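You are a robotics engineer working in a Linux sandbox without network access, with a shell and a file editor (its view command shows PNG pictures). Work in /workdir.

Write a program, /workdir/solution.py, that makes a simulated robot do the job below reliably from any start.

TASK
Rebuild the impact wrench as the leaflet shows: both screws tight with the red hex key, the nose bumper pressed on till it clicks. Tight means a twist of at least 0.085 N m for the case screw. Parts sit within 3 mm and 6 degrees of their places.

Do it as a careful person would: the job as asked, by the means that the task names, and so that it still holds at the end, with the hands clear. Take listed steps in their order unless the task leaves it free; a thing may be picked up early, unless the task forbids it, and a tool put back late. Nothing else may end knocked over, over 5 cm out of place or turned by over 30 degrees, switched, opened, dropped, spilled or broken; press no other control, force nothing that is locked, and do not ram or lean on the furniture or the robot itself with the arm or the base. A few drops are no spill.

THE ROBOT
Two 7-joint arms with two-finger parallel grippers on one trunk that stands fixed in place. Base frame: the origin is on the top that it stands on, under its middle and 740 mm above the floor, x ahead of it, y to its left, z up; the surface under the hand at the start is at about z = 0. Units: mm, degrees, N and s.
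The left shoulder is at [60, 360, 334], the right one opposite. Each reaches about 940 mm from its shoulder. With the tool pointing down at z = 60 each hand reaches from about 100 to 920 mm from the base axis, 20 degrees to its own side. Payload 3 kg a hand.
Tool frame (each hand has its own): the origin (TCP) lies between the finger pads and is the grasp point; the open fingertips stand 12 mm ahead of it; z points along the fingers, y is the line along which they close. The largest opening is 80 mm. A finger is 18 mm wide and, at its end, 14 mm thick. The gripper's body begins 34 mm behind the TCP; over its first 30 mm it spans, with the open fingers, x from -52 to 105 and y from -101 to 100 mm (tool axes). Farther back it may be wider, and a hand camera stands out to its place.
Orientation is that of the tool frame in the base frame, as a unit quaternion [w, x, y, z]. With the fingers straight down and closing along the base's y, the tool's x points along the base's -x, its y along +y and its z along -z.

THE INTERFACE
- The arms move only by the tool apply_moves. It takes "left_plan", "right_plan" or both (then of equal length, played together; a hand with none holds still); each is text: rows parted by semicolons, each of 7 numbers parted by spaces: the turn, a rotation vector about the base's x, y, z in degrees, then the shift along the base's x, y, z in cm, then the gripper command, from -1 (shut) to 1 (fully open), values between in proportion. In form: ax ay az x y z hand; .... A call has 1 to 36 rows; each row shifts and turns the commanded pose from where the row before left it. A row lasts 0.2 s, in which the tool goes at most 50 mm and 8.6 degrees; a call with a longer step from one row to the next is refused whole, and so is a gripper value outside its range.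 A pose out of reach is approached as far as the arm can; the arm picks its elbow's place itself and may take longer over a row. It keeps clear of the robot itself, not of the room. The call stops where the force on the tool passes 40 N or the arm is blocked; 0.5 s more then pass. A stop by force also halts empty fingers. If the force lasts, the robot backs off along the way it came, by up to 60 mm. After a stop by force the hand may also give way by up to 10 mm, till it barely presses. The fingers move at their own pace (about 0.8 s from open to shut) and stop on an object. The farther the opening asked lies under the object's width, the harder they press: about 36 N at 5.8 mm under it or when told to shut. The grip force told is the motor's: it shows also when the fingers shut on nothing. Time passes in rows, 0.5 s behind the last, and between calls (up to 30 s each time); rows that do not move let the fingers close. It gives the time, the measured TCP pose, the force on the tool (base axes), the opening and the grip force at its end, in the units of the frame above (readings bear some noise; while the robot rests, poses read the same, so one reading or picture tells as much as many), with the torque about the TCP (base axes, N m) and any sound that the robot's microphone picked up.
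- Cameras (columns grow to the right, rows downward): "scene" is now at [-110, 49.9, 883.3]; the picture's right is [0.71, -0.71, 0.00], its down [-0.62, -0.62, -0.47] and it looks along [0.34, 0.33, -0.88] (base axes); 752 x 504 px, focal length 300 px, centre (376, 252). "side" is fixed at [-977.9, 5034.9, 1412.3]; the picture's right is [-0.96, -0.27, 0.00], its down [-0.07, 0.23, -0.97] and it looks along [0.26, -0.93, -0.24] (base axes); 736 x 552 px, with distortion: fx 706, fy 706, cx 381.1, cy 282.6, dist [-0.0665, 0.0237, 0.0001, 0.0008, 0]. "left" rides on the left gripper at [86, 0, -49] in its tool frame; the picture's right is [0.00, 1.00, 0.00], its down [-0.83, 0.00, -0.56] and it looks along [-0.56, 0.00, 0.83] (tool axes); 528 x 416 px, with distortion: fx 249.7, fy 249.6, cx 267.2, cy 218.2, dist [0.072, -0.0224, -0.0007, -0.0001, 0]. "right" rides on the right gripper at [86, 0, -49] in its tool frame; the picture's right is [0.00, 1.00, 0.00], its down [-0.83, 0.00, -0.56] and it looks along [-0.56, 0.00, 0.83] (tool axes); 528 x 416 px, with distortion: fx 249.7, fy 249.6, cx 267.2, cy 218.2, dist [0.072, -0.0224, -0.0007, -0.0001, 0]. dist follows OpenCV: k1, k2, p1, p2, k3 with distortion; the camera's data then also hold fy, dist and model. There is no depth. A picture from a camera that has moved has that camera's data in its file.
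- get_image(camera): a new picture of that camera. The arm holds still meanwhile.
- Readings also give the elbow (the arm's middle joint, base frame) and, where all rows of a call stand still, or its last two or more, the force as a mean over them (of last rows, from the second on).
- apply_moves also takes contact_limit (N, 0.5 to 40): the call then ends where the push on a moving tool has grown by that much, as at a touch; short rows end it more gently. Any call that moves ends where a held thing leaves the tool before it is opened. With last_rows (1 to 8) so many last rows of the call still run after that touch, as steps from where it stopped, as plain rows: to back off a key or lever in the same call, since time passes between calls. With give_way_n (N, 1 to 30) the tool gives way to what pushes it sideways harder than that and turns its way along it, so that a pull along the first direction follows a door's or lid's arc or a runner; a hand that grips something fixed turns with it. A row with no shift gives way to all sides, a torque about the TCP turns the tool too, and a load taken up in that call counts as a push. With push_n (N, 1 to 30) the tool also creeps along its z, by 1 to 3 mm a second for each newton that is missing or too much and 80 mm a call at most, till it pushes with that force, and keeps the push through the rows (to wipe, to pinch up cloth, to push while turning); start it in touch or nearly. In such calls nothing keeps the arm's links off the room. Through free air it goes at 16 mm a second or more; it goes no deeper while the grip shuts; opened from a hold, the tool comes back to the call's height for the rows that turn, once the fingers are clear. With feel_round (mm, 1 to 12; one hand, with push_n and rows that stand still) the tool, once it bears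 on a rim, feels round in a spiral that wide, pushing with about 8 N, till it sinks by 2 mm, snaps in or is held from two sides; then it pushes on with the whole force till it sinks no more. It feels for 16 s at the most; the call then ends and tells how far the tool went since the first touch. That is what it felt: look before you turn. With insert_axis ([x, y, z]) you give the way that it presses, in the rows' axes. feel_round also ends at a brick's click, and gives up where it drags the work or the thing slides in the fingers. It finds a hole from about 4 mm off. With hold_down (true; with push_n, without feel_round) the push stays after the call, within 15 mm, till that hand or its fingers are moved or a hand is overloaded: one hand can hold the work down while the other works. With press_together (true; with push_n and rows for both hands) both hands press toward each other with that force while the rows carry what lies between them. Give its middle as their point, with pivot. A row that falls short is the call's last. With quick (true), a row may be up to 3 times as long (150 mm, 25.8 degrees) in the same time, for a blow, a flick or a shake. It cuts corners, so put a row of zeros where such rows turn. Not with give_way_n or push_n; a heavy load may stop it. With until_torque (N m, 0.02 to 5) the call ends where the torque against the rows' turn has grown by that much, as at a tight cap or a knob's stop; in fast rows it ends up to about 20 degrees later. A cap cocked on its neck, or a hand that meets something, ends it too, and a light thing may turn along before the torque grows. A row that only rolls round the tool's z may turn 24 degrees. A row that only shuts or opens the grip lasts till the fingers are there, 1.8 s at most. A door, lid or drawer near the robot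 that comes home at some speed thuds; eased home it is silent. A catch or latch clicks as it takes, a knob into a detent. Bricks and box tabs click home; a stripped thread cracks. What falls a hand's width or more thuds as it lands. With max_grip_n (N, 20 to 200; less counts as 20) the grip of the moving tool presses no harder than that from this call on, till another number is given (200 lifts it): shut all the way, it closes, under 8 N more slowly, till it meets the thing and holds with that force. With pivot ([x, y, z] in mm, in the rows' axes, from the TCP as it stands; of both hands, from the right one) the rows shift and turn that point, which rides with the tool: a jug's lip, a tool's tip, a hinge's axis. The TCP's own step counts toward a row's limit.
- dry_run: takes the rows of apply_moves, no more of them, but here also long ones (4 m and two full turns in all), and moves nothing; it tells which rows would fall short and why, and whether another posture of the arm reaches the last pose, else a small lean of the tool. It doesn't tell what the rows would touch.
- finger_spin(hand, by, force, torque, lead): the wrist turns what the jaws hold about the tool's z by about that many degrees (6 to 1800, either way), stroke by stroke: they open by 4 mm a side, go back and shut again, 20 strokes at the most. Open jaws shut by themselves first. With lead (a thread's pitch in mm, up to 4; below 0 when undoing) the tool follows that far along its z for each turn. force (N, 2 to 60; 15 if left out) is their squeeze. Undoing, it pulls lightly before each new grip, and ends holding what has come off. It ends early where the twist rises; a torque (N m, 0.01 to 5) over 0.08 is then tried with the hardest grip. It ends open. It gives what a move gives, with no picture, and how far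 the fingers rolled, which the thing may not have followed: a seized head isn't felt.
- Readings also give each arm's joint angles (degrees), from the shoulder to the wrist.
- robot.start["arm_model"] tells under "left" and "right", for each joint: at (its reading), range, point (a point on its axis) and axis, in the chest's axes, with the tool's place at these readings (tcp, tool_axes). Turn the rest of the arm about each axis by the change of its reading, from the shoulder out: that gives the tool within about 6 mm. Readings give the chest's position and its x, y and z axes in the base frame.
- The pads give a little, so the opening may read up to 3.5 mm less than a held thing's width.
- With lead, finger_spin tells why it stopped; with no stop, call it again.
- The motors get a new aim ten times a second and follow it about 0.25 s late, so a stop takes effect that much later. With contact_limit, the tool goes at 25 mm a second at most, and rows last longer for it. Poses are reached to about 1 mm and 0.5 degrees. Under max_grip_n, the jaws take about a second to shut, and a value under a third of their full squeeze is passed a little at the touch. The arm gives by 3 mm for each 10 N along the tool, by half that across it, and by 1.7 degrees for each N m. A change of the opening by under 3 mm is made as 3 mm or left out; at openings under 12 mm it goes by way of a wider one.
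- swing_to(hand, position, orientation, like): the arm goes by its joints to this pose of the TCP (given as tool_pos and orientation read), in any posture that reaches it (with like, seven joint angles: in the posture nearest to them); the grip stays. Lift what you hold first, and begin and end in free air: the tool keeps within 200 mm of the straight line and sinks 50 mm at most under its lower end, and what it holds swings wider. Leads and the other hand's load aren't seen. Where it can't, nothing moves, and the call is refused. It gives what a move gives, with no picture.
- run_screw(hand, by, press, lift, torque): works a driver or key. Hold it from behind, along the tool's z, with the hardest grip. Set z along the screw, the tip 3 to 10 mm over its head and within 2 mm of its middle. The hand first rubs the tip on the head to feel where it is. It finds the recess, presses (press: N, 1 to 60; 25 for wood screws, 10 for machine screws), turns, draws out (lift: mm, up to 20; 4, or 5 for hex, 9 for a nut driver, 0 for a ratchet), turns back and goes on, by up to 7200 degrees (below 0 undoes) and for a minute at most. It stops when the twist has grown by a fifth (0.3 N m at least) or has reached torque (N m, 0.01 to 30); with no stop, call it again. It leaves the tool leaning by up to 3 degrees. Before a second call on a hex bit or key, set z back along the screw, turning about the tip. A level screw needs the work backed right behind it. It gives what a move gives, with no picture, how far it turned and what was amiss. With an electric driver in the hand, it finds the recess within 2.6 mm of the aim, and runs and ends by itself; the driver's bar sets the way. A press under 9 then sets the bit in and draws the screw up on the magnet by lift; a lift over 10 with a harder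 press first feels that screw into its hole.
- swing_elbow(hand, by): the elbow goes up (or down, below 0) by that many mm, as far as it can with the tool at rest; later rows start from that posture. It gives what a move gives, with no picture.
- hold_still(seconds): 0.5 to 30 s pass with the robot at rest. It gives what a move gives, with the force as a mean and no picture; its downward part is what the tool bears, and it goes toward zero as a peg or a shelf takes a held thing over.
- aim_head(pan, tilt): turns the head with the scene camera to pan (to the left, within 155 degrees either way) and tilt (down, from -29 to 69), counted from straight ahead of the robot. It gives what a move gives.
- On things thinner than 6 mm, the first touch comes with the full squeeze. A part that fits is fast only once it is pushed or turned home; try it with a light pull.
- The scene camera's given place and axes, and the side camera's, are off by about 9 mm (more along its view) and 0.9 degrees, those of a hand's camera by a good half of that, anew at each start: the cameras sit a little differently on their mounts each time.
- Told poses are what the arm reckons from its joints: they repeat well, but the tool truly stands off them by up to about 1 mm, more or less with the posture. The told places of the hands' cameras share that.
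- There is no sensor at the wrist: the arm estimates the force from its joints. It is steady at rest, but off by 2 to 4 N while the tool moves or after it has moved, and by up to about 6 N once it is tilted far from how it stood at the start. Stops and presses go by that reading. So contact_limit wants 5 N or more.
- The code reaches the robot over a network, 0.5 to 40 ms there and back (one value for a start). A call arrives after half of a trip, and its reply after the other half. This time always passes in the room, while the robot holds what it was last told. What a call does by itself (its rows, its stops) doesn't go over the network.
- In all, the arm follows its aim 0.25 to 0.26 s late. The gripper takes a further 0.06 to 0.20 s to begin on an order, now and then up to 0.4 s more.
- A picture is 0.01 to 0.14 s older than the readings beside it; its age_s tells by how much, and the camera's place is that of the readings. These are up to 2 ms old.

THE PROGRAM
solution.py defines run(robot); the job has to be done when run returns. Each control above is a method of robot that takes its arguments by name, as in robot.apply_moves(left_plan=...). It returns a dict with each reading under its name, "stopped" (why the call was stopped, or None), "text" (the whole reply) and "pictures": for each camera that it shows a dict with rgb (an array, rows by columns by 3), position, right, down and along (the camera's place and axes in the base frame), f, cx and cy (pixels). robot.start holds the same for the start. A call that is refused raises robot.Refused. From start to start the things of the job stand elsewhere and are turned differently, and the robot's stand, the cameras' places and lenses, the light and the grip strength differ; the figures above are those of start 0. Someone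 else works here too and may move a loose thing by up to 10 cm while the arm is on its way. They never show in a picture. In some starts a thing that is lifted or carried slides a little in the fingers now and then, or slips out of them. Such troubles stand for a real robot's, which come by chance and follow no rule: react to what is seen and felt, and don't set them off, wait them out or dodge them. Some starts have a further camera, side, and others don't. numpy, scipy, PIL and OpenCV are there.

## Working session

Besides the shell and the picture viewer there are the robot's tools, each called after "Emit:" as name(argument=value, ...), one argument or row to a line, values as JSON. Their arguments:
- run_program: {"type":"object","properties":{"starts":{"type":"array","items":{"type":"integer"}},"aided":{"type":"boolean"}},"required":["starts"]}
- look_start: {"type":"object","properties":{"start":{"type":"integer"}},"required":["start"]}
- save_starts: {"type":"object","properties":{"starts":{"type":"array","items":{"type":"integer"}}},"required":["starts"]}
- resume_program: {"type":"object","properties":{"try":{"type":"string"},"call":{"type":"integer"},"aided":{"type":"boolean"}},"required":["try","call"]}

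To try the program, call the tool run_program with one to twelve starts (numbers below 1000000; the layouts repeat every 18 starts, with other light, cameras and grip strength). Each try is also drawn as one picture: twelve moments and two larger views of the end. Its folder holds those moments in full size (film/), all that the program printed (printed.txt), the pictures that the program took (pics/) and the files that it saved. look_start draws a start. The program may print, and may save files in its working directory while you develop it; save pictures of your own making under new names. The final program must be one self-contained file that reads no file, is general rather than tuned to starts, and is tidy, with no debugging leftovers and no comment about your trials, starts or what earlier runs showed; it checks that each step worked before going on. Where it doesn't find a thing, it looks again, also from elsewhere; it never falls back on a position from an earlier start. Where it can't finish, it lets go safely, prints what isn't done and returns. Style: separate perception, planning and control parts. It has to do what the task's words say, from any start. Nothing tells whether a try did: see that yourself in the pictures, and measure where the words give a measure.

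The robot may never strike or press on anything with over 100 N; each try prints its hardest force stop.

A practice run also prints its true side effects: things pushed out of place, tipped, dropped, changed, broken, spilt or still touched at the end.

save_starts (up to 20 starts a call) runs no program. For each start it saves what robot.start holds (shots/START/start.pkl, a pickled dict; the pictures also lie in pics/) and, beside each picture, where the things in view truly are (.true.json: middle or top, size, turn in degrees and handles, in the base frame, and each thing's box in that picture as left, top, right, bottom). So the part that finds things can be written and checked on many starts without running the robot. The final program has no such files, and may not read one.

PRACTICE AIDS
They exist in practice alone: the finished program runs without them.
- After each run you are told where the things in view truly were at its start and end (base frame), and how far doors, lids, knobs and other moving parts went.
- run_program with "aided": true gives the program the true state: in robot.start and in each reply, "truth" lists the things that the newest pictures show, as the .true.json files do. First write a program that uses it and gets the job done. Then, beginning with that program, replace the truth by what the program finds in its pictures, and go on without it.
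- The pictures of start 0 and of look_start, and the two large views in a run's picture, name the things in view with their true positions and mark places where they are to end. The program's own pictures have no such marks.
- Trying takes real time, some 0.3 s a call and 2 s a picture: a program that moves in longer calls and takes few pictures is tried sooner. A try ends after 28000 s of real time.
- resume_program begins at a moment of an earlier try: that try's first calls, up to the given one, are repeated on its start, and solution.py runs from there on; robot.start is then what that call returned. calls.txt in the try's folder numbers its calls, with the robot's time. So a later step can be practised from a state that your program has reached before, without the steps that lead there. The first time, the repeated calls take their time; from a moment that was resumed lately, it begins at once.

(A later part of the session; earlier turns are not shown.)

View /workdir/m.png

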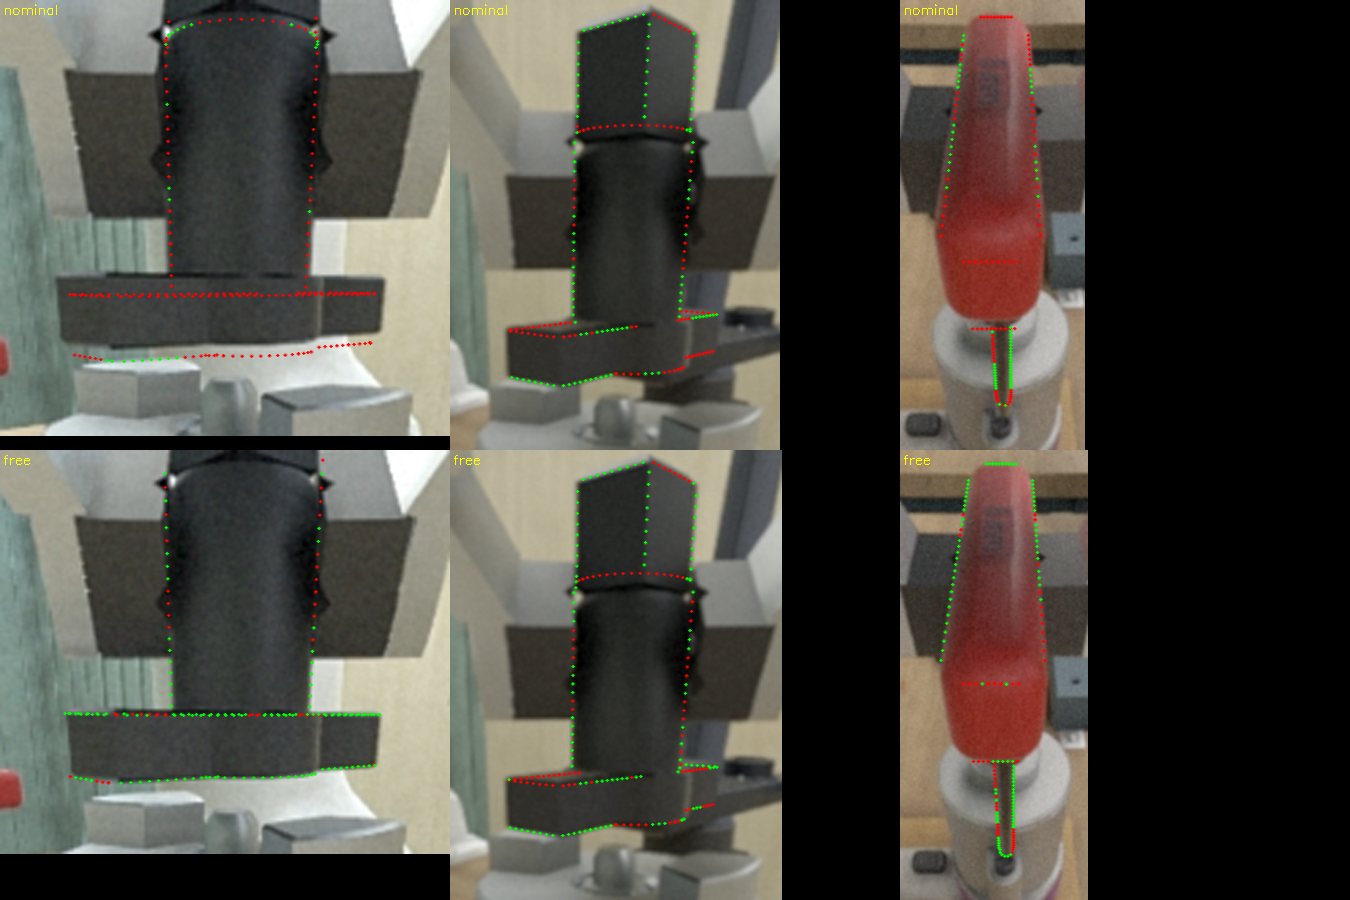

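```bash
cd /workdir; ls; ls dev; wc -l src/*; cat dev/mk.sh; cat dev/ed.py; cat src/a_head.py src/b_shapes.py
```

```text
dev
m.png
m0.png
m1.png
m2.png
pics
runs
shots
solution.py
src
start0
bundle.py
cal2.pkl
crop.py
d_plan_old.py
depth.py
det10.pkl
dims.py
e1.py
e10.py
e11.py
e12.py
e13.py
e14.py
e15.py
e16.py
e2.py
e3.py
e4.py
e5.py
e6.py
e7.py
e8.py
e9.py
ed.py
kin0.py
lg.sh
lib0.py
mk.sh
mont.py
mounts.pkl
off.py
padcal.pkl
pre.py
slides.py
src_v1
src_v2
stub.py
t10.py
t11.py
t12.py
t13.py
t14.py
t15.py
t16.py
t17.py
t18.py
t19.py
t20.py
t21.py
t22.py
t23.py
t24.py
t25.py
t26.py
t27.py
t28.py
t29.py
t3.py
t30.py
t31.py
t32.py
t4.py
t5.py
t6.py
t7.py
t8.py
t9.py
t_kin.py
t_kin2.py
trace.py
vis.py
vis2.py
x_aided.py
  100 src/a_head.py
  185 src/b_parts.py
  157 src/b_shapes.py
  145 src/c_eyes.py
  269 src/c_vision.py
  590 src/d_plan.py
  134 src/e_ctrl.py
  360 src/f_work.py
 1940 total
#!/bin/bash
# mk.sh [extra...] : traced build
cd /workdir; cat src/a_head.py src/b_shapes.py src/b_parts.py src/c_vision.py src/c_eyes.py src/d_plan.py src/e_ctrl.py src/f_work.py dev/trace.py $(for e in "$@"; do echo dev/$e.py; done) > solution.py; python3 -c "import ast;ast.parse(open('solution.py').read())"
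V='/workdir/src/c_vision.py'; Y='/workdir/src/c_eyes.py'; W='/workdir/src/f_work.py'; C='/workdir/src/e_ctrl.py'; P='/workdir/src/d_plan.py'; B='/workdir/src/b_parts.py'; S='/workdir/src/b_shapes.py'; A='/workdir/src/a_head.py'; T='/workdir/dev/trace.py'
def sub(f,a,b,n=1):
    s=open(f).read(); assert s.count(a)>=1,(f,a); open(f,'w').write(s.replace(a,b) if n==0 else s.replace(a,b,n))
def span(f,a,z,b):
    """replace from a up to (not including) z; z None = to the end"""
    s=open(f).read(); i=s.index(a); j=len(s) if z is None else s.index(z,i+1); open(f,'w').write(s[:i]+b+s[j:])
"""Rebuild the impact wrench on its jig, following the steps of the leaflet.

Lengths are mm, angles degrees and poses 4 x 4 matrices in the base frame.
The file has five parts: geometry, shapes, perception, planning and control.
"""
from copy import copy
from dataclasses import dataclass, field, replace
from functools import cached_property, partial

import cv2
import numpy as np
from scipy import ndimage
from scipy.spatial.transform import Rotation


class Trouble(Exception):
    """A step did not work out."""


    """A part is not where it was: it has slipped out of the fingers, or someone has moved it."""

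    def __init__(self, kind, place):
        super().__init__(f"the {kind.name} does not stay where it is meant to be")
        self.kind, self.place = kind, place


# =============================================================================
# Geometry
# =============================================================================

def pose(xyz=(0, 0, 0), turn=(0, 0, 0)):
    """The pose at xyz, turned by a rotation vector."""
    matrix = np.eye(4)
    matrix[:3, :3] = cv2.Rodrigues(np.radians(np.array(turn, float)))[0]
    matrix[:3, 3] = xyz
    return matrix


def standing(xyz, yaw=0.0):
    """The pose of an upright thing."""
    return pose(xyz, (0, 0, yaw))


def pointing_down(xyz, yaw=0.0):
    """The pose of a tool that points down, its camera looking toward the bearing yaw."""
    return standing(xyz, yaw) @ pose(turn=(0, 180, 0))


def shifted(matrix, by):
    return pose(by) @ matrix


def raised(matrix, by):
    return shifted(matrix, (0, 0, by))


def inverse(matrix):
    return np.linalg.inv(matrix)


def moved(matrix, points):
    return np.asarray(points, float) @ matrix[:3, :3].T + matrix[:3, 3]


def turn_between(start, end):
    """The rotation vector, about the base axes, that takes one pose to another."""
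    return Rotation.from_matrix(end[:3, :3] @ start[:3, :3].T).as_rotvec(degrees=True)


def way_between(start, end):
    """The turn and the shift that take one pose to another."""
    return np.r_[turn_between(start, end), end[:3, 3] - start[:3, 3]]


def yaw_of(matrix):
    """The turn about the vertical, for upright things and for tools that point down."""
    return float(np.degrees(np.arctan2(-matrix[0, 1], matrix[1, 1])))


def tilt_of(matrix):
    return float(np.degrees(np.arccos(np.clip(matrix[2, 2], -1, 1))))


def wrapped(angle, period=360.0):
    return (angle + period / 2) % period - period / 2


def length(vector):
    return np.linalg.norm(vector, axis=-1)


def apart(a, b):
    """The level distance between two poses."""
    return float(length(a[:2, 3] - b[:2, 3]))


def heading(angle):
    return np.array([np.cos(np.radians(angle)), np.sin(np.radians(angle)), 0.0])


# =============================================================================
# Shapes
# =============================================================================

SKIN = 0.3


@dataclass
class Tube:
    """An upright cylinder, solid or bored."""
    radius: float
    low: float
    high: float
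    bore: float = 0.0
    at: tuple = (0.0, 0.0)

    def blocks(self, points, rays):
        """Whether each ray, from its point to the eye, runs through this solid."""
        with np.errstate(divide="ignore", invalid="ignore"):
            ends = (np.array([[self.low + SKIN], [self.high - SKIN]]) - points[:, 2]) / rays[:, 2]
        first, last = np.clip(ends.min(0), 0, 1), np.clip(ends.max(0), 0, 1)
        start, run = points[:, :2] - self.at, rays[:, :2]
        closest = np.clip(-(start * run).sum(1) / np.maximum((run * run).sum(1), 1e-9), first, last)
        near, far_a, far_b = (length(start + run * t[:, None]) for t in (closest, first, last))
        return (last > first) & (near < self.radius - SKIN) & (np.maximum(far_a, far_b) > self.bore + SKIN * (self.bore > 0))

    def corners(self):
        ring = circle(self.radius, 0, self.at, count=20)[0]
        return np.r_[ring + (0, 0, self.low), ring + (0, 0, self.high)]

    def column(self, where):
        x, y, top = moved(where, (*self.at, self.high))
        return x, y, 0, 0, 0, self.radius, top


@dataclass
class Prism:
    """An upright convex prism; its outline runs counterclockwise."""
    outline: np.ndarray
    low: float
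    high: float

    def blocks(self, points, rays):
        sides = np.roll(self.outline, -1, 0) - self.outline
        normals = np.c_[sides[:, 1], -sides[:, 0], np.zeros(len(sides))] / length(sides)[:, None]
        limits = np.r_[(normals[:, :2] * self.outline).sum(1), self.high, -self.low] - SKIN
        normals = np.r_[normals, [[0, 0, 1], [0, 0, -1]]]
        rate = rays @ normals.T
        rate[np.abs(rate) < 1e-9] = 1e-9
        cross = (limits - points @ normals.T) / rate
        return np.where(rate < 0, cross, 0).max(1) < np.where(rate > 0, cross, 1).min(1)

    def corners(self):
        return np.concatenate([np.c_[self.outline, np.full(len(self.outline), z)] for z in (self.low, self.high)])

    def column(self, where):
        low, high = self.outline.min(0), self.outline.max(0)
        x, y, top = moved(where, (*(low + high) / 2, self.high))
        return x, y, yaw_of(where), *(high - low) / 2, 0, top


def rectangle(half_x, half_y, at=(0, 0)):
    return np.array([(1, -1), (1, 1), (-1, 1), (-1, -1)]) * (half_x, half_y) + np.array(at, float)


def circle(radius, z, at=(0, 0), arc=(0, 360), count=None):
    """Points and tangents along a level circle."""
    count = count or int(np.clip(np.radians(arc[1] - arc[0]) * radius / 1.2, 6, 90))
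    angles = np.radians(arc[0] + (np.arange(count) + 0.5) / count * (arc[1] - arc[0]))
    c, s, o = np.cos(angles), np.sin(angles), np.zeros(count)
    return np.c_[at[0] + radius * c, at[1] + radius * s, o + z], np.c_[-s, c, o]


def line(start, end, count=None):
    """Points and tangents along a straight edge, short of its ends."""
    start, run = np.array(start, float), np.subtract(end, start)
    count = count or int(np.clip(length(run) / 1.3, 2, 40))
    shares = (np.arange(count) + 0.8) / (count + 0.6)
    return start + shares[:, None] * run, np.tile(run / length(run), (count, 1))


def border(outline, z):
    return [line((*a, z), (*b, z)) for a, b in zip(outline, np.roll(outline, -1, 0))]


def uprights(outline, low, high):
    return [line((*corner, low), (*corner, high)) for corner in outline]


@dataclass(frozen=True)
class Paint:
    """A range of colours: redness, yellowness and lightness, as logarithms against the wood of the bench."""
    low: tuple
    high: tuple

    def likeness(self, colours):
        beyond = np.maximum(np.maximum(self.low - colours, colours - self.high), 0) / (0.04, 0.05, 0.18)
        return np.exp(-(beyond ** 2).sum(-1))


@dataclass
class Patch:
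    """Points of a shape that show in a paint, and points round them that do not."""
    paint: Paint
    inside: np.ndarray
    outside: np.ndarray


def rings(*circles, count=8):
    """Points on level circles (radius, z)."""
    return np.concatenate([circle(radius, z, count=count)[0] for radius, z in circles])


def lattice(xs, ys, zs):
    return np.stack(np.meshgrid(xs, ys, zs, indexing="ij"), -1).reshape(-1, 3).astype(float)


class Shape:
    """Solids that hide things, edges and flanks of tubes that show in a picture, and patches of colour.

    The colours are tried at each of the yaws, and then the edges at each of the turns from the best yaw.
    """

    def __init__(self, solids, edges=(), flanks=(), patches=(), yaws=(0,), turns=(0,)):
        self.solids, self.curves, self.flanks = list(solids), list(edges), list(flanks)
        self.patches, self.yaws, self.turns = patches, yaws, turns
        self.corners = np.concatenate([solid.corners() for solid in self.solids])
        self.reach = length(self.corners[:, :2]).max()

    def columns(self, where):
        """Upright columns that cover the shape at this pose."""
        if tilt_of(where) < 10:
            return [solid.column(where) for solid in self.solids]
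        corners = moved(where, self.corners)
        middle = corners[:, :2].mean(0)
        return [(*middle, 0, 0, 0, length(corners[:, :2] - middle).max(), corners[:, 2].max())]

    def hides(self, points, eye):
        hidden = np.zeros(len(points), bool)
        for solid in self.solids:
            hidden |= solid.blocks(points, eye - points)
        return hidden

    def edges(self, eye):
        """The points and tangents of the edges that can be seen from the eye."""
        curves = list(self.curves)
        for tube in self.flanks:
            toward = eye[:2] - tube.at
            spread = np.degrees(np.arccos(min(1.0, tube.radius / max(length(toward), 1e-6))))
            for side in (spread, -spread):
                foot = tube.at + tube.radius * heading(np.degrees(np.arctan2(toward[1], toward[0])) + side)[:2]
                curves.append(line((*foot, tube.low), (*foot, tube.high)))
        points, tangents = (np.concatenate(column) for column in zip(*curves))
        seen = ~self.hides(points, eye)
        return points[seen], tangents[seen]
```

```bash
cd /workdir; cat src/b_parts.py
```

```text
STEEL = Paint((-0.22, -0.34, -0.1), (-0.12, -0.19, 0.9))
SLATE = Paint((-0.23, -0.38, -0.9), (-0.12, -0.22, 0.0))
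BLACK = Paint((-0.25, -0.35, -3.0), (0.05, 0.03, -0.65))
PAPER = Paint((-0.2, -0.3, -0.2), (-0.08, -0.12, 0.8))
BRASS = Paint((-0.1, 0.25, -0.6), (0.12, 1.5, 0.8))
BLUE = Paint((-1.5, -1.5, -1.5), (-0.24, -0.48, 0.3))
TEAL = Paint((-0.42, -0.42, -1.0), (-0.26, -0.24, 0.2))
ORANGE = Paint((0.15, 0.05, -0.7), (0.5, 0.45, 0.6))
PURPLE = Paint((0.1, -1.0, -1.0), (0.5, -0.5, 0.2))
RED = Paint((0.3, -0.35, -1.5), (1.6, -0.05, 0.3))

PIN_RADIUS, PIN_BEARINGS, HOLE_RADIUS, PLATE_HEIGHT = 13.5, (0, 120, 240), 41.0, 70.0
KEY_HOLE, SCREW_HOLES = (0, 0, 4), ((0, 75, 4), (0, 125, 4))


def turned(tubes, rims, paint, inside, outside, flanks=()):
    """A round shape of tubes. Its edges and its patch of colour are level circles (radius, z)."""
    return Shape(tubes, [circle(radius, z) for radius, z in rims], flanks, [Patch(paint, rings(*inside), rings(*outside))])


def hammer_shape():
    body = Tube(25.8, 0, 20, 7.4)
    solids, edges = [body], [circle(25.6, 19.6), circle(7.4, 19.4), circle(25.8, 0.3)]
    for side in (0, 180):
        lug = np.array([14 * heading(side - 23.5)] + [25.3 * heading(side + a) for a in np.linspace(-23.5, 23.5, 5)]
                       + [14 * heading(side + 23.5)])[:, :2]
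        solids.append(Prism(lug, 20, 27))
        edges += border(lug, 26.9)
    return Shape(solids, edges, [body], [Patch(STEEL, rings((12, 20), (21, 20)), rings((35, 12)))],
                 turns=range(-90, 90, 10))


def anvil_shape():
    wings, square = rectangle(5.5, 23.6), rectangle(6.3, 6.3)
    collar, shaft = Tube(11, 0, 7.3), Tube(9.25, 7.3, 35.3)
    edges = border(wings, 7.3) + border(wings, 0.2) + border(square, 48.2) + uprights(square, 35.3, 48)
    patch = Patch(BLACK, np.r_[lattice([0], [0], [5, 25, 42]), lattice([0], [-20, -13, 13, 20], [4])],
                  np.r_[lattice([-17, 17], [-17, 0, 17], [3]), lattice([0], [-31, 31], [3])])
    return Shape([Prism(wings, 0, 7.3), Prism(square, 35.3, 49), collar, shaft],
                 edges + [circle(11, 0.2), circle(9.25, 35.3)], [shaft], [patch], range(0, 180, 12), (-10, -5, 0, 5, 10))


def case_shape():
    solids, flanks = [Tube(31, 0, 77), Tube(16, 77, 91, 10.2)], [Tube(31, 2, 70)]
    edges = [circle(radius, z) for radius, z in ((30.9, 76.9), (31.1, 73.1), (31, 1.2), (16, 79.5), (16.1, 90.6), (9.95, 91.1))]
    for side in (1, -1):
        at = (HOLE_RADIUS * side, 0)
        solids += [Tube(7.4, 0, 59.6, at=at), Prism(rectangle(6, 7.4, (35 * side, 0)), 0, 59.6)]
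        edges += [circle(7.35, 59.9, at, (-90 * side, 180 - 90 * side)), circle(3.05, 59.4, at, count=24)]
        edges += [line((31 * side, y, 59.9), (*at[:1], y, 59.9)) for y in (7.35, -7.35)]
        flanks.append(Tube(7.35, 2, 56, at=at))
    patch = Patch(STEEL, rings((25, 78), (13, 90)), rings((50, 75)))
    return Shape(solids, edges, flanks, [patch], turns=range(-90, 90, 6))


def screw_shape():
    edges = [circle(4.65, 71.8), circle(4.7, 65.9), circle(2.75, 71.9), circle(2.6, 0.2)]
    patch = Patch(BLACK, np.r_[lattice([0], [0], [69, 62, 55]), rings((2.5, 70), count=4)], rings((10, 70)))
    return Shape([Tube(4.9, 66, 71.8), Tube(2.9, 0, 66)], edges, [Tube(4.8, 66.5, 71.3), Tube(2.9, 1, 65)], [patch])


def key_shape():
    edges = [line((-33, y, 114.2), (33, y, 114.2), 30) for y in (7.05, -7.05)] + [circle(2.6, 0.2)]
    edges += [line((x, -4, z), (x, 4, z), 10) for x in (37.4, -37.4) for z in (115.3, 100.2)]
    patch = Patch(RED, lattice([0, -16, 16, -32, 32], [-2, 2], [112]),
                  np.r_[lattice([-25, 0, 25], [-17, 17], [112]), lattice([-47, 47], [0], [112])])
    return Shape([Prism(rectangle(37.6, 7.3), 100.2, 114.4), Tube(2.7, 0, 101)], edges, [Tube(2.85, 1, 80)], [patch],
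                 range(0, 180, 10), (-6, -3, 0, 3, 6))


def plate_shape():
    """The motor's plate with its three pins and two screw holes; its top is at z = 0."""
    middle, ear = 33.8, 8.8
    spread = np.degrees(np.arccos((middle - ear) / HOLE_RADIUS))
    pins = [Tube(2.4, 0, 12, at=PIN_RADIUS * heading(angle)[:2]) for angle in PIN_BEARINGS]
    solids, edges = [Tube(5.2, 0, 10), Tube(middle, -8, 0)] + pins, []
    for side in (90, 270):
        hole = HOLE_RADIUS * heading(side)
        solids.append(Tube(ear, -8, 0, 3.7, hole[:2]))
        edges += [circle(middle, -0.2, arc=(side + spread, side + 180 - spread)), circle(3.75, 0, hole[:2]),
                  circle(ear, -0.2, hole[:2], (side - spread, side + spread))]
        edges += [line(middle * heading(angle) - (0, 0, 0.2), hole + ear * heading(angle) - (0, 0, 0.2))
                  for angle in (side - spread, side + spread)]
    return Shape(solids, edges, turns=(-1, 0, 1))


def jig_shape():
    """The wrench's motor, grip and battery, clamped on their board, in the frame of the plate."""
    board = rectangle(110, 60, (60, 0))
    solids = [Prism(board, -70, -58), Tube(32, -58, -8), Prism(rectangle(56, 18, (78, 0)), -58, -21),
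              Prism(rectangle(13, 8, (55, 0)), -58, -13), Prism(rectangle(13, 30, (145.5, 0)), -58, -8),
              Prism(rectangle(3, 23, (103, 0)), -58, -16), Prism(rectangle(3, 45, (103, 0)), -58, -52)]
    patches = [Patch(STEEL, rings((22, 0), (29, 0)), np.r_[rings((56, 0)), lattice([-41], [-15, 0, 15], [0])]),
               Patch(PURPLE, lattice([140, 151], [-22, 0, 22], [-8]), lattice([145], [-44, 44], [-8]))]
    return Shape(solids + PLATE.solids, PLATE.curves + border(board, -58), [], patches, range(0, 360, 8), range(-8, 9, 2))


def rack_shape():
    """The block that holds the key and the screws, in the frame of the key's hole."""
    block = rectangle(18, 85, (0, 60))
    patches = [Patch(TEAL, lattice([11, -11], [10, -18, 40, 100, 138], [46]),
                     np.r_[lattice([-32, 32], [-10, 60, 130], [46]), lattice([-8, 8], [-37, 157], [46])]),
               Patch(RED, rings((2, 116), count=4), lattice([0], [120], [116]))]
    edges = border(block, 46) + [circle(4, 46, hole[:2]) for hole in (KEY_HOLE, *SCREW_HOLES)]
    return Shape([Prism(block, 0, 46), Prism(rectangle(12, 107, (0, 60)), 0, 6)], edges, [], patches,
                 range(0, 360, 6), range(-4, 5, 2))


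def leaflet_shape():
    """The leaflet leans back from its foot; its frame is at the middle of that edge."""
    lean = np.array([[1, 0, 0], [0, 1, 0], [0.51, 0, 1]])
    across = [0, -200, -150, -100, -50, 50, 100, 150, 200]
    patches = [Patch(PAPER, lattice([0], across, [8, 20]) @ lean, lattice([-10, -22], across, [0])),
               Patch(PAPER, lattice([0], [-202, 202], [8, 30, 60]) @ lean, lattice([0], [-222, 222], [8, 30, 60]) @ lean)]
    steps = [Prism(rectangle(96.5 - 8.5 * step, 210, (96.5 + 8.5 * step, 0)), 0, 33.2 * (step + 1)) for step in range(8)]
    return Shape(steps, patches=patches, yaws=range(-30, 31, 2))


def pads_shape(gap):
    """The edges of the black finger pads that the hand's camera sees, in the tool frame."""
    runs = [((8.1, 2.5, 9.9), (8.1, 9, 9.9), 9), ((8.1, 9.7, 9), (8.1, 9.7, -5), 12),
            ((6, 8.1, -6), (-7, 8.1, -6), 12), ((-8.1, 1.5, -6), (-8.1, 7.5, -6), 8)]
    edges = [line(*(np.add(end, (0, gap / 2, 0)) * (1, side, 1) for end in ends), count)
             for *ends, count in runs for side in (1, -1)]
    return Shape([Tube(1, -100, -99)], edges)


def fingers_shape(gap):
    """What the fingers hide from the hand's camera, in the tool frame."""
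    pieces = [(9, 0, 12, -10, 11), (10, 2, 18, -18, 8), (10, 6, 28, -28, -8), (10, 12, 40, -45, -20)]
    return Shape([Prism(rectangle(half_x, (outer - inner) / 2, (0, side * (gap + inner + outer) / 2)), low, high)
                  for half_x, inner, outer, low, high in pieces for side in (1, -1)])


PLATE = plate_shape()
JIG, RACK, LEAFLET = jig_shape(), rack_shape(), leaflet_shape()
STAND = Shape([Tube(14, 0, 15), Prism(rectangle(12, 34), 0, 5)])


@dataclass(eq=False)
class Kind:
    """A kind of loose part. Its frame is at the middle of its foot."""
    name: str
    shape: Shape
    width: float            # across the place where it is gripped
    floor: float            # how far above its foot the fingertips stay
    period: float = 0       # the turn after which it looks the same; 0 if it is round
    level: float = 0        # the height of its foot where it waits
    sunk: float = 0         # how deep it stands in its holder there
    turns: tuple = ()       # the only bearings from which it can be gripped, if there are such
    swing: float = 0        # how far it may swing between the pads
    slide: float = 0        # how far off the middle of the pads it is best held

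    def __post_init__(self):
        self.height = self.shape.corners[:, 2].max()
        self.reach = self.shape.reach
        self.opening, self.release = self.width + 16, self.width + 8
        self.close_look = max(40, self.height + 12 - self.floor, self.sunk + 5)
        self.hovers = (max(120 - self.floor - self.level, self.close_look + 25), self.close_look + 25,
                       max(self.close_look, self.sunk + 20))


GEAR = Kind("planet gear", turned([Tube(7.8, 0, 9.7, 2.9)], [(2.5, 9.8), (7.55, 10.1)], BRASS, [(5, 9.5)], [(15, 5)]),
            16.3, 1.5)
SPINDLE = Kind("ring gear spindle",
               turned([Tube(26.9, 0, 16.2), Tube(6.9, 16, 60.5), Tube(3.8, 60, 67.8)], [(26.9, 16.2), (26.8, 1), (2.75, 68)],
                      SLATE, [(13, 16), (22, 16)], [(36, 8)], [Tube(6.8, 16, 60)]), 13.9, 36, swing=10)
SEAT = Kind("spring seat",
            turned([Tube(17.9, 0, 2.7), Tube(10.4, 2.7, 12, 7.4)], [(17.85, 2.6), (10.3, 12.3), (7.2, 11.8)],
                   STEEL, [(14.5, 3), (9, 12)], [(25, 2)]), 21.4, 6.5)
SPRING = Kind("hammer spring",
              turned([Tube(16.1, 0, 20.4, 13)], [(15.95, 20.4), (12.85, 20.3), (16, 3.15)],
                     BLUE, [(14.5, 19), (14.5, 10)], [(25, 10)], [Tube(16, 2, 19)]), 33, 8)
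HAMMER = Kind("striking hammer", hammer_shape(), 52, 3, 180)
ANVIL = Kind("square drive anvil", anvil_shape(), 18.4, 14, 180, swing=10)
WASHER = Kind("thrust washer", turned([Tube(17.8, 0, 3, 10.2)], [(17.7, 3.3), (10.2, 3.5)], ORANGE, [(14, 3)], [(24, 3), (4, 3)]),
              36, -3.5, level=12, sunk=4, swing=66)
CASE = Kind("hammer case", case_shape(), 32, 80.5, 180, swing=10)
SCREW = Kind("case screw", screw_shape(), 10, 63, level=4, sunk=42, swing=14, slide=3)
KEY = Kind("red hex key", key_shape(), 15, 98, 180, level=4, sunk=42, turns=(0, 180), swing=10)
BUMPER = Kind("nose bumper",
              turned([Tube(21.3, 0, 11.6, 16.4)], [(21.35, 11.6), (16.1, 12), (21.2, 1.8)],
                     BLACK, [(19, 11), (19, 3)], [(29, 6), (5, 3)], [Tube(21, 0, 11)]), 43, 1.5)
COUNTS = {GEAR: 3, SPINDLE: 1, SEAT: 1, SPRING: 1, HAMMER: 1, ANVIL: 1, WASHER: 1, CASE: 1, SCREW: 2, KEY: 1, BUMPER: 1}
```

```bash
cd /workdir; cat src/c_vision.py
```

```text
# =============================================================================
# Perception
# =============================================================================

MOUNT = pose((86, 0, -49.3), (0, -34.23, 0)) @ pose(turn=(0, 0, 90))
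BENCH = np.array([(0, -560), (760, 680)])


def nudged(where, values):
    """A pose shifted by the first three values, and turned about its origin by the other three."""
    matrix = pose(where[:3, 3] + values[:3], values[3:6])
    matrix[:3, :3] = matrix[:3, :3] @ where[:3, :3]
    return matrix


class Camera:
    """What has been learnt of a hand's camera: how it sits off its mount, and how it shows the bench's wood."""

    def __init__(self):
        self.offset = np.zeros(6)
        self.wood = None


class View:
    """One picture of a hand's camera, with its lens and the pose of the hand."""

    def __init__(self, picture, source, gap):
        self.source, self.gap = source, gap
        axes = np.array([picture["right"], picture["down"], picture["along"]], float).T
        self.told = pose(picture["position"], Rotation.from_matrix(axes).as_rotvec(degrees=True))
        self.tool = self.told @ inverse(MOUNT)
        self.screens = [(fingers_shape(gap), self.tool)]
        self.focal = np.array([picture["f"], picture.get("fy", picture["f"])], float)
        self.centre = np.array([picture["cx"], picture["cy"]], float)
        self.dist = np.array(picture.get("dist", np.zeros(5)), float)
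        self.rgb = np.asarray(picture["rgb"], np.float32)
        self.size = np.array(self.rgb.shape[1::-1])
        slopes = [ndimage.gaussian_filter(self.rgb, (0.8, 0.8, 0), order=order) for order in ((0, 1, 0), (1, 0, 0))]
        self.slopes = np.concatenate(slopes, 2)
        self.painted = {}

    @property
    def camera(self):
        return self.camera_at(self.source.offset)

    def camera_at(self, offset):
        return self.told @ pose(offset[:3], offset[3:6])

    @cached_property
    def colours(self):
        """Each pixel's redness, yellowness and lightness against the wood of the bench."""
        logs = np.log(cv2.GaussianBlur(self.rgb, (0, 0), 0.7) + 4)
        colours = np.dstack([logs[..., 0] - logs[..., 1], logs[..., 1] - logs[..., 2], logs[..., 1]])
        if self.source.wood is None:
            pixels = self.project(lattice(range(150, 500, 10), range(-450, 550, 10), [0]))
            self.source.wood = np.median(sample(colours, pixels[self.inside(pixels)]), 0)
        colours = colours - self.source.wood
        wooden = length(colours[..., :2]) < 0.05
        return colours - (0, 0, np.median(colours[wooden, 2]) if wooden.mean() > 0.03 else 0)

    @cached_property
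    def clear(self):
        """One for the pixels that show something other than the fingers."""
        mask = np.ones(self.rgb.shape[:2], np.uint8)
        for shape, where in self.screens:
            for solid in shape.solids:
                hull = cv2.convexHull(self.project(moved(where, solid.corners())).astype(np.int32))
                cv2.fillConvexPoly(mask, hull, 0)
        return cv2.erode(mask, np.ones((7, 7)), borderValue=0)

    def cells(self, points):
        """The rows and columns at which points show, or the nearest on the picture's border."""
        return tuple(np.moveaxis(np.clip(self.project(points) + 0.5, 0, self.size - 1).astype(int), -1, 0)[::-1])

    def shows(self, points):
        return self.clear[self.cells(points)] > 0

    def likeness(self, paint, points):
        """How like a paint the picture is where points show, and whether they do show."""
        if paint not in self.painted:
            self.painted[paint] = (paint.likeness(self.colours) * self.clear).astype(np.float32)
        cells = self.cells(points)
        return self.painted[paint][cells], self.clear[cells]

    def pixels(self, points):
        """Where points, given in the camera's frame, show in the picture."""
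        depth = np.maximum(points[..., 2], 1.0)
        x, y = points[..., 0] / depth, points[..., 1] / depth
        k1, k2, p1, p2, k3 = self.dist
        r2 = np.minimum(x * x + y * y, 2.5)
        swell = 1 + r2 * (k1 + r2 * (k2 + r2 * k3))
        bent = [x * swell + 2 * p1 * x * y + p2 * (r2 + 2 * x * x), y * swell + p1 * (r2 + 2 * y * y) + 2 * p2 * x * y]
        return np.stack(bent, -1) * self.focal + self.centre

    def project(self, points):
        return self.pixels(moved(inverse(self.camera), points))

    def inside(self, pixels, margin=4):
        return np.all((pixels >= margin) & (pixels < self.size - margin), -1)

    def contrast(self, pixels, normals):
        """How fast the colour changes across edges at these pixels."""
        slopes = sample(self.slopes, pixels)
        return length(slopes[..., :3] * normals[..., :1] + slopes[..., 3:] * normals[..., 1:])


def sample(image, pixels):
    """The picture's values at pixels that need not be whole."""
    x = np.clip(pixels[..., 0], 0, image.shape[1] - 1.001)
    y = np.clip(pixels[..., 1], 0, image.shape[0] - 1.001)
    i, j = y.astype(int), x.astype(int)
    u, v = (x - j).astype(np.float32), (y - i).astype(np.float32)
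    if image.ndim == 3:
        u, v = u[..., None], v[..., None]
    return (image[i, j] * (1 - u) + image[i, j + 1] * u) * (1 - v) + (image[i + 1, j] * (1 - u) + image[i + 1, j + 1] * u) * v


@dataclass
class Sighting:
    """A shape in a view. place(values) is its pose in the camera's frame; screens may hide it."""
    view: View
    shape: Shape
    place: object
    screens: list = field(default_factory=list)

    def edges(self, values):
        """The visible edge points in the shape's frame, with their pixels and normals."""
        place = self.place(values)
        points, tangents = self.shape.edges(inverse(place)[:3, 3])
        ahead = moved(place, points)
        pixels = self.view.pixels(ahead)
        run = self.view.pixels(moved(place, points + 0.1 * tangents)) - pixels
        keep = self.view.inside(pixels) & (ahead[:, 2] > 20)
        keep &= length(run) > 0.03 * self.view.focal[0] / np.maximum(ahead[:, 2], 20)
        for screen, where in self.screens:
            into = inverse(where) @ self.view.camera
            keep &= ~screen.hides(moved(into, ahead), into[:3, 3])
        normals = run[keep, ::-1] * (1, -1) / length(run[keep])[:, None]
        return points[keep], pixels[keep], normals


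def nearest_edges(view, pixels, normals, reach):
    """For each pixel, how far along its normal the picture has an edge, and a weight for that edge."""
    steps = np.arange(-reach - 1, reach + 1.01, 0.5)
    across = pixels[:, None] + steps[:, None] * normals[:, None]
    aside = normals[:, None, ::-1] * (0.7, -0.7)
    strength = (view.contrast(across + aside, normals[:, None]) + view.contrast(across - aside, normals[:, None])) / 2
    left, middle, right = strength[:, :-2], strength[:, 1:-1], strength[:, 2:]
    merit = np.where((middle >= left) & (middle > right), middle, 0) * np.exp(-(steps[1:-1] / reach) ** 2)
    rows, best = np.arange(len(pixels)), merit.argmax(1)
    a, b, c = left[rows, best], middle[rows, best], right[rows, best]
    offsets = steps[1:-1][best] + 0.25 * (a - c) / np.minimum(a - 2 * b + c, -1e-6)
    found = merit[rows, best] > 0
    return np.where(found, offsets, 0), found * b * b / (b * b + 25)


@dataclass
class Fit:
    values: np.ndarray
    match: float
    count: int


def fit_edges(sightings, start, sigmas, prior=None, reaches=(3, 2, 1.5, 1.5)):
    """Adjust the values till the shapes' edges lie on the pictures' edges, within sigmas of the prior."""
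    values = np.array(start, float)
    prior = values.copy() if prior is None else np.array(prior, float)
    stiffness = np.diag(1 / np.square(np.array(sigmas, float)))
    for reach in reaches:
        rows, offsets, weights = [], [], []
        for sighting in sightings:
            points, pixels, normals = sighting.edges(values)
            beside = [sighting.view.pixels(moved(sighting.place(values + 0.01 * unit), points))
                      for unit in np.eye(len(values))]
            rows.append((((np.array(beside) - pixels) * normals).sum(-1) / 0.01).T)
            offset, weight = nearest_edges(sighting.view, pixels, normals, reach)
            offsets.append(offset)
            weights.append(weight)
        rows, offsets, weights = np.concatenate(rows), np.concatenate(offsets), np.concatenate(weights)
        step = np.zeros(len(values))
        for _ in range(4):
            trust = weights / (1 + ((offsets - rows @ step) / (0.35 * reach)) ** 2) / 2.0
            normal = rows.T @ (rows * trust[:, None]) + stiffness
            step = np.linalg.solve(normal, rows.T @ (trust * offsets) + stiffness @ (prior - values))
        values += step
    agree = weights * np.exp(-((offsets - rows @ step) / 1.0) ** 2)
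    return Fit(values, float(agree.mean()) if len(agree) else 0.0, len(agree))


def best_overlay(sighting, starts, shifts, liking=1.0):
    """Of all the starting values, each with all the shifts, the one that puts the edges on the most contrast."""
    view, best, most = sighting.view, np.array(starts[0], float), 0
    for values in np.array(starts, float):
        points, _, normals = (column[::2] for column in sighting.edges(values))
        place = sighting.place(values)
        axes = np.array([sighting.place(values + unit)[:3, 3] - place[:3, 3] for unit in np.eye(6)[:3]])
        pixels = view.pixels(moved(place, points) + (shifts @ axes)[:, None])
        merits = liking * (np.minimum(view.contrast(pixels, normals), 12) * view.inside(pixels, 0)).sum(1) / (len(points) + 10)
        if merits.max() > most:
            best, most = np.r_[values[:3] + shifts[merits.argmax()], values[3:]], merits.max()
    return best


def paint_share(views, paint, points):
    """How like a paint the pictures are, on the whole, at each set of points. Also how much of each set shows."""
    total = shown = 0
    for view in views:
        likeness, shows = view.likeness(paint, points)
        total, shown = total + likeness, shown + shows
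    seen = shown > 0
    return (total / np.maximum(shown, 1)).sum(-1) / np.maximum(seen.sum(-1), 1), seen.mean(-1)


def colour_match(views, shape, spots, yaw):
    """How well the pictures' colours agree with a shape that stands at each of the spots, from 0 to 1."""
    match = 0
    for patch in shape.patches:
        (inside, seen), (outside, _) = (paint_share(views, patch.paint, spots[:, None] + moved(standing((0, 0, 0), yaw), points))
                                        for points in (patch.inside, patch.outside))
        match += (inside - outside) * np.minimum(1, 1.5 * seen) / len(shape.patches)
    return match


def likely_poses(views, shape, level, count, area=BENCH):
    """The upright poses on a level at which the pictures' colours are most like a shape's."""
    step = np.clip(shape.reach / 8, 3, 7)
    spots = lattice(*(np.arange(low, high, step) for low, high in area.T), [level])
    first = shape.patches[0]
    spots = spots[paint_share(views, first.paint, spots[:, None] + first.inside[:1])[0] > 0.25]
    if not len(spots):
        return []
    matches = np.array([colour_match(views, shape, spots, yaw) for yaw in shape.yaws])
    yaws, matches = np.array(shape.yaws)[matches.argmax(0)], matches.max(0)
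    poses = []
    while len(poses) < count and matches.max() > 0.2:
        best = matches.argmax()
        poses.append(standing(spots[best], yaws[best]))
        matches[length(spots - spots[best]) < max(15, 0.8 * shape.reach)] = 0
    return poses


def square(half, step):
    """Level shifts that cover a square."""
    ticks = np.arange(-half, half + 0.01, step)
    return lattice(ticks, ticks, [0])


def measure(view, shape, guess, screens, span, turns=(0,), rise=0.01, tilt=0.01, by_colour=False):
    """The pose near a guess at which a shape fits a picture best, and how well its edges match there.

    It is looked for within span sideways, at each of the turns; rise and tilt tell how far else it may be off.
    """
    sighting = Sighting(view, shape, lambda values: inverse(view.camera) @ nudged(guess, values), view.screens + screens)
    shifts = square(span, max(0.8, span / 10))
    liking = 0.3 + np.maximum(0, colour_match([view], shape, guess[:3, 3] + shifts, yaw_of(guess))) if by_colour else 1
    start = best_overlay(sighting, [(0, 0, 0, 0, 0, turn) for turn in turns], shifts, liking)
    spin = 5 if len(shape.turns) > 1 else 0.01
    fit = fit_edges([sighting], start, (span, span, rise, tilt, tilt, spin), np.r_[np.zeros(5), start[5]])
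    return nudged(guess, fit.values), fit.match * min(1, fit.count / 25)


def judge(views, shape, guess, screens, span, turns):
    """The pose near a guess at which a shape stands, and how sure that is by edges and colours, from 0 to 1."""
    top = moved(guess, shape.patches[0].inside)
    showing = sorted(views, key=lambda view: length(view.camera[:3, 3] - top[0]) + 500 * (1 - view.shows(top).mean()))
    fits = [measure(view, shape, guess, screens, span, turns, by_colour=True) for view in showing[:2] if shape.curves]
    where, match = max(fits, key=lambda fit: fit[1], default=(guess, 0.6))
    return where, match * colour_match(views, shape, where[None, :3, 3], yaw_of(where))[0]
```

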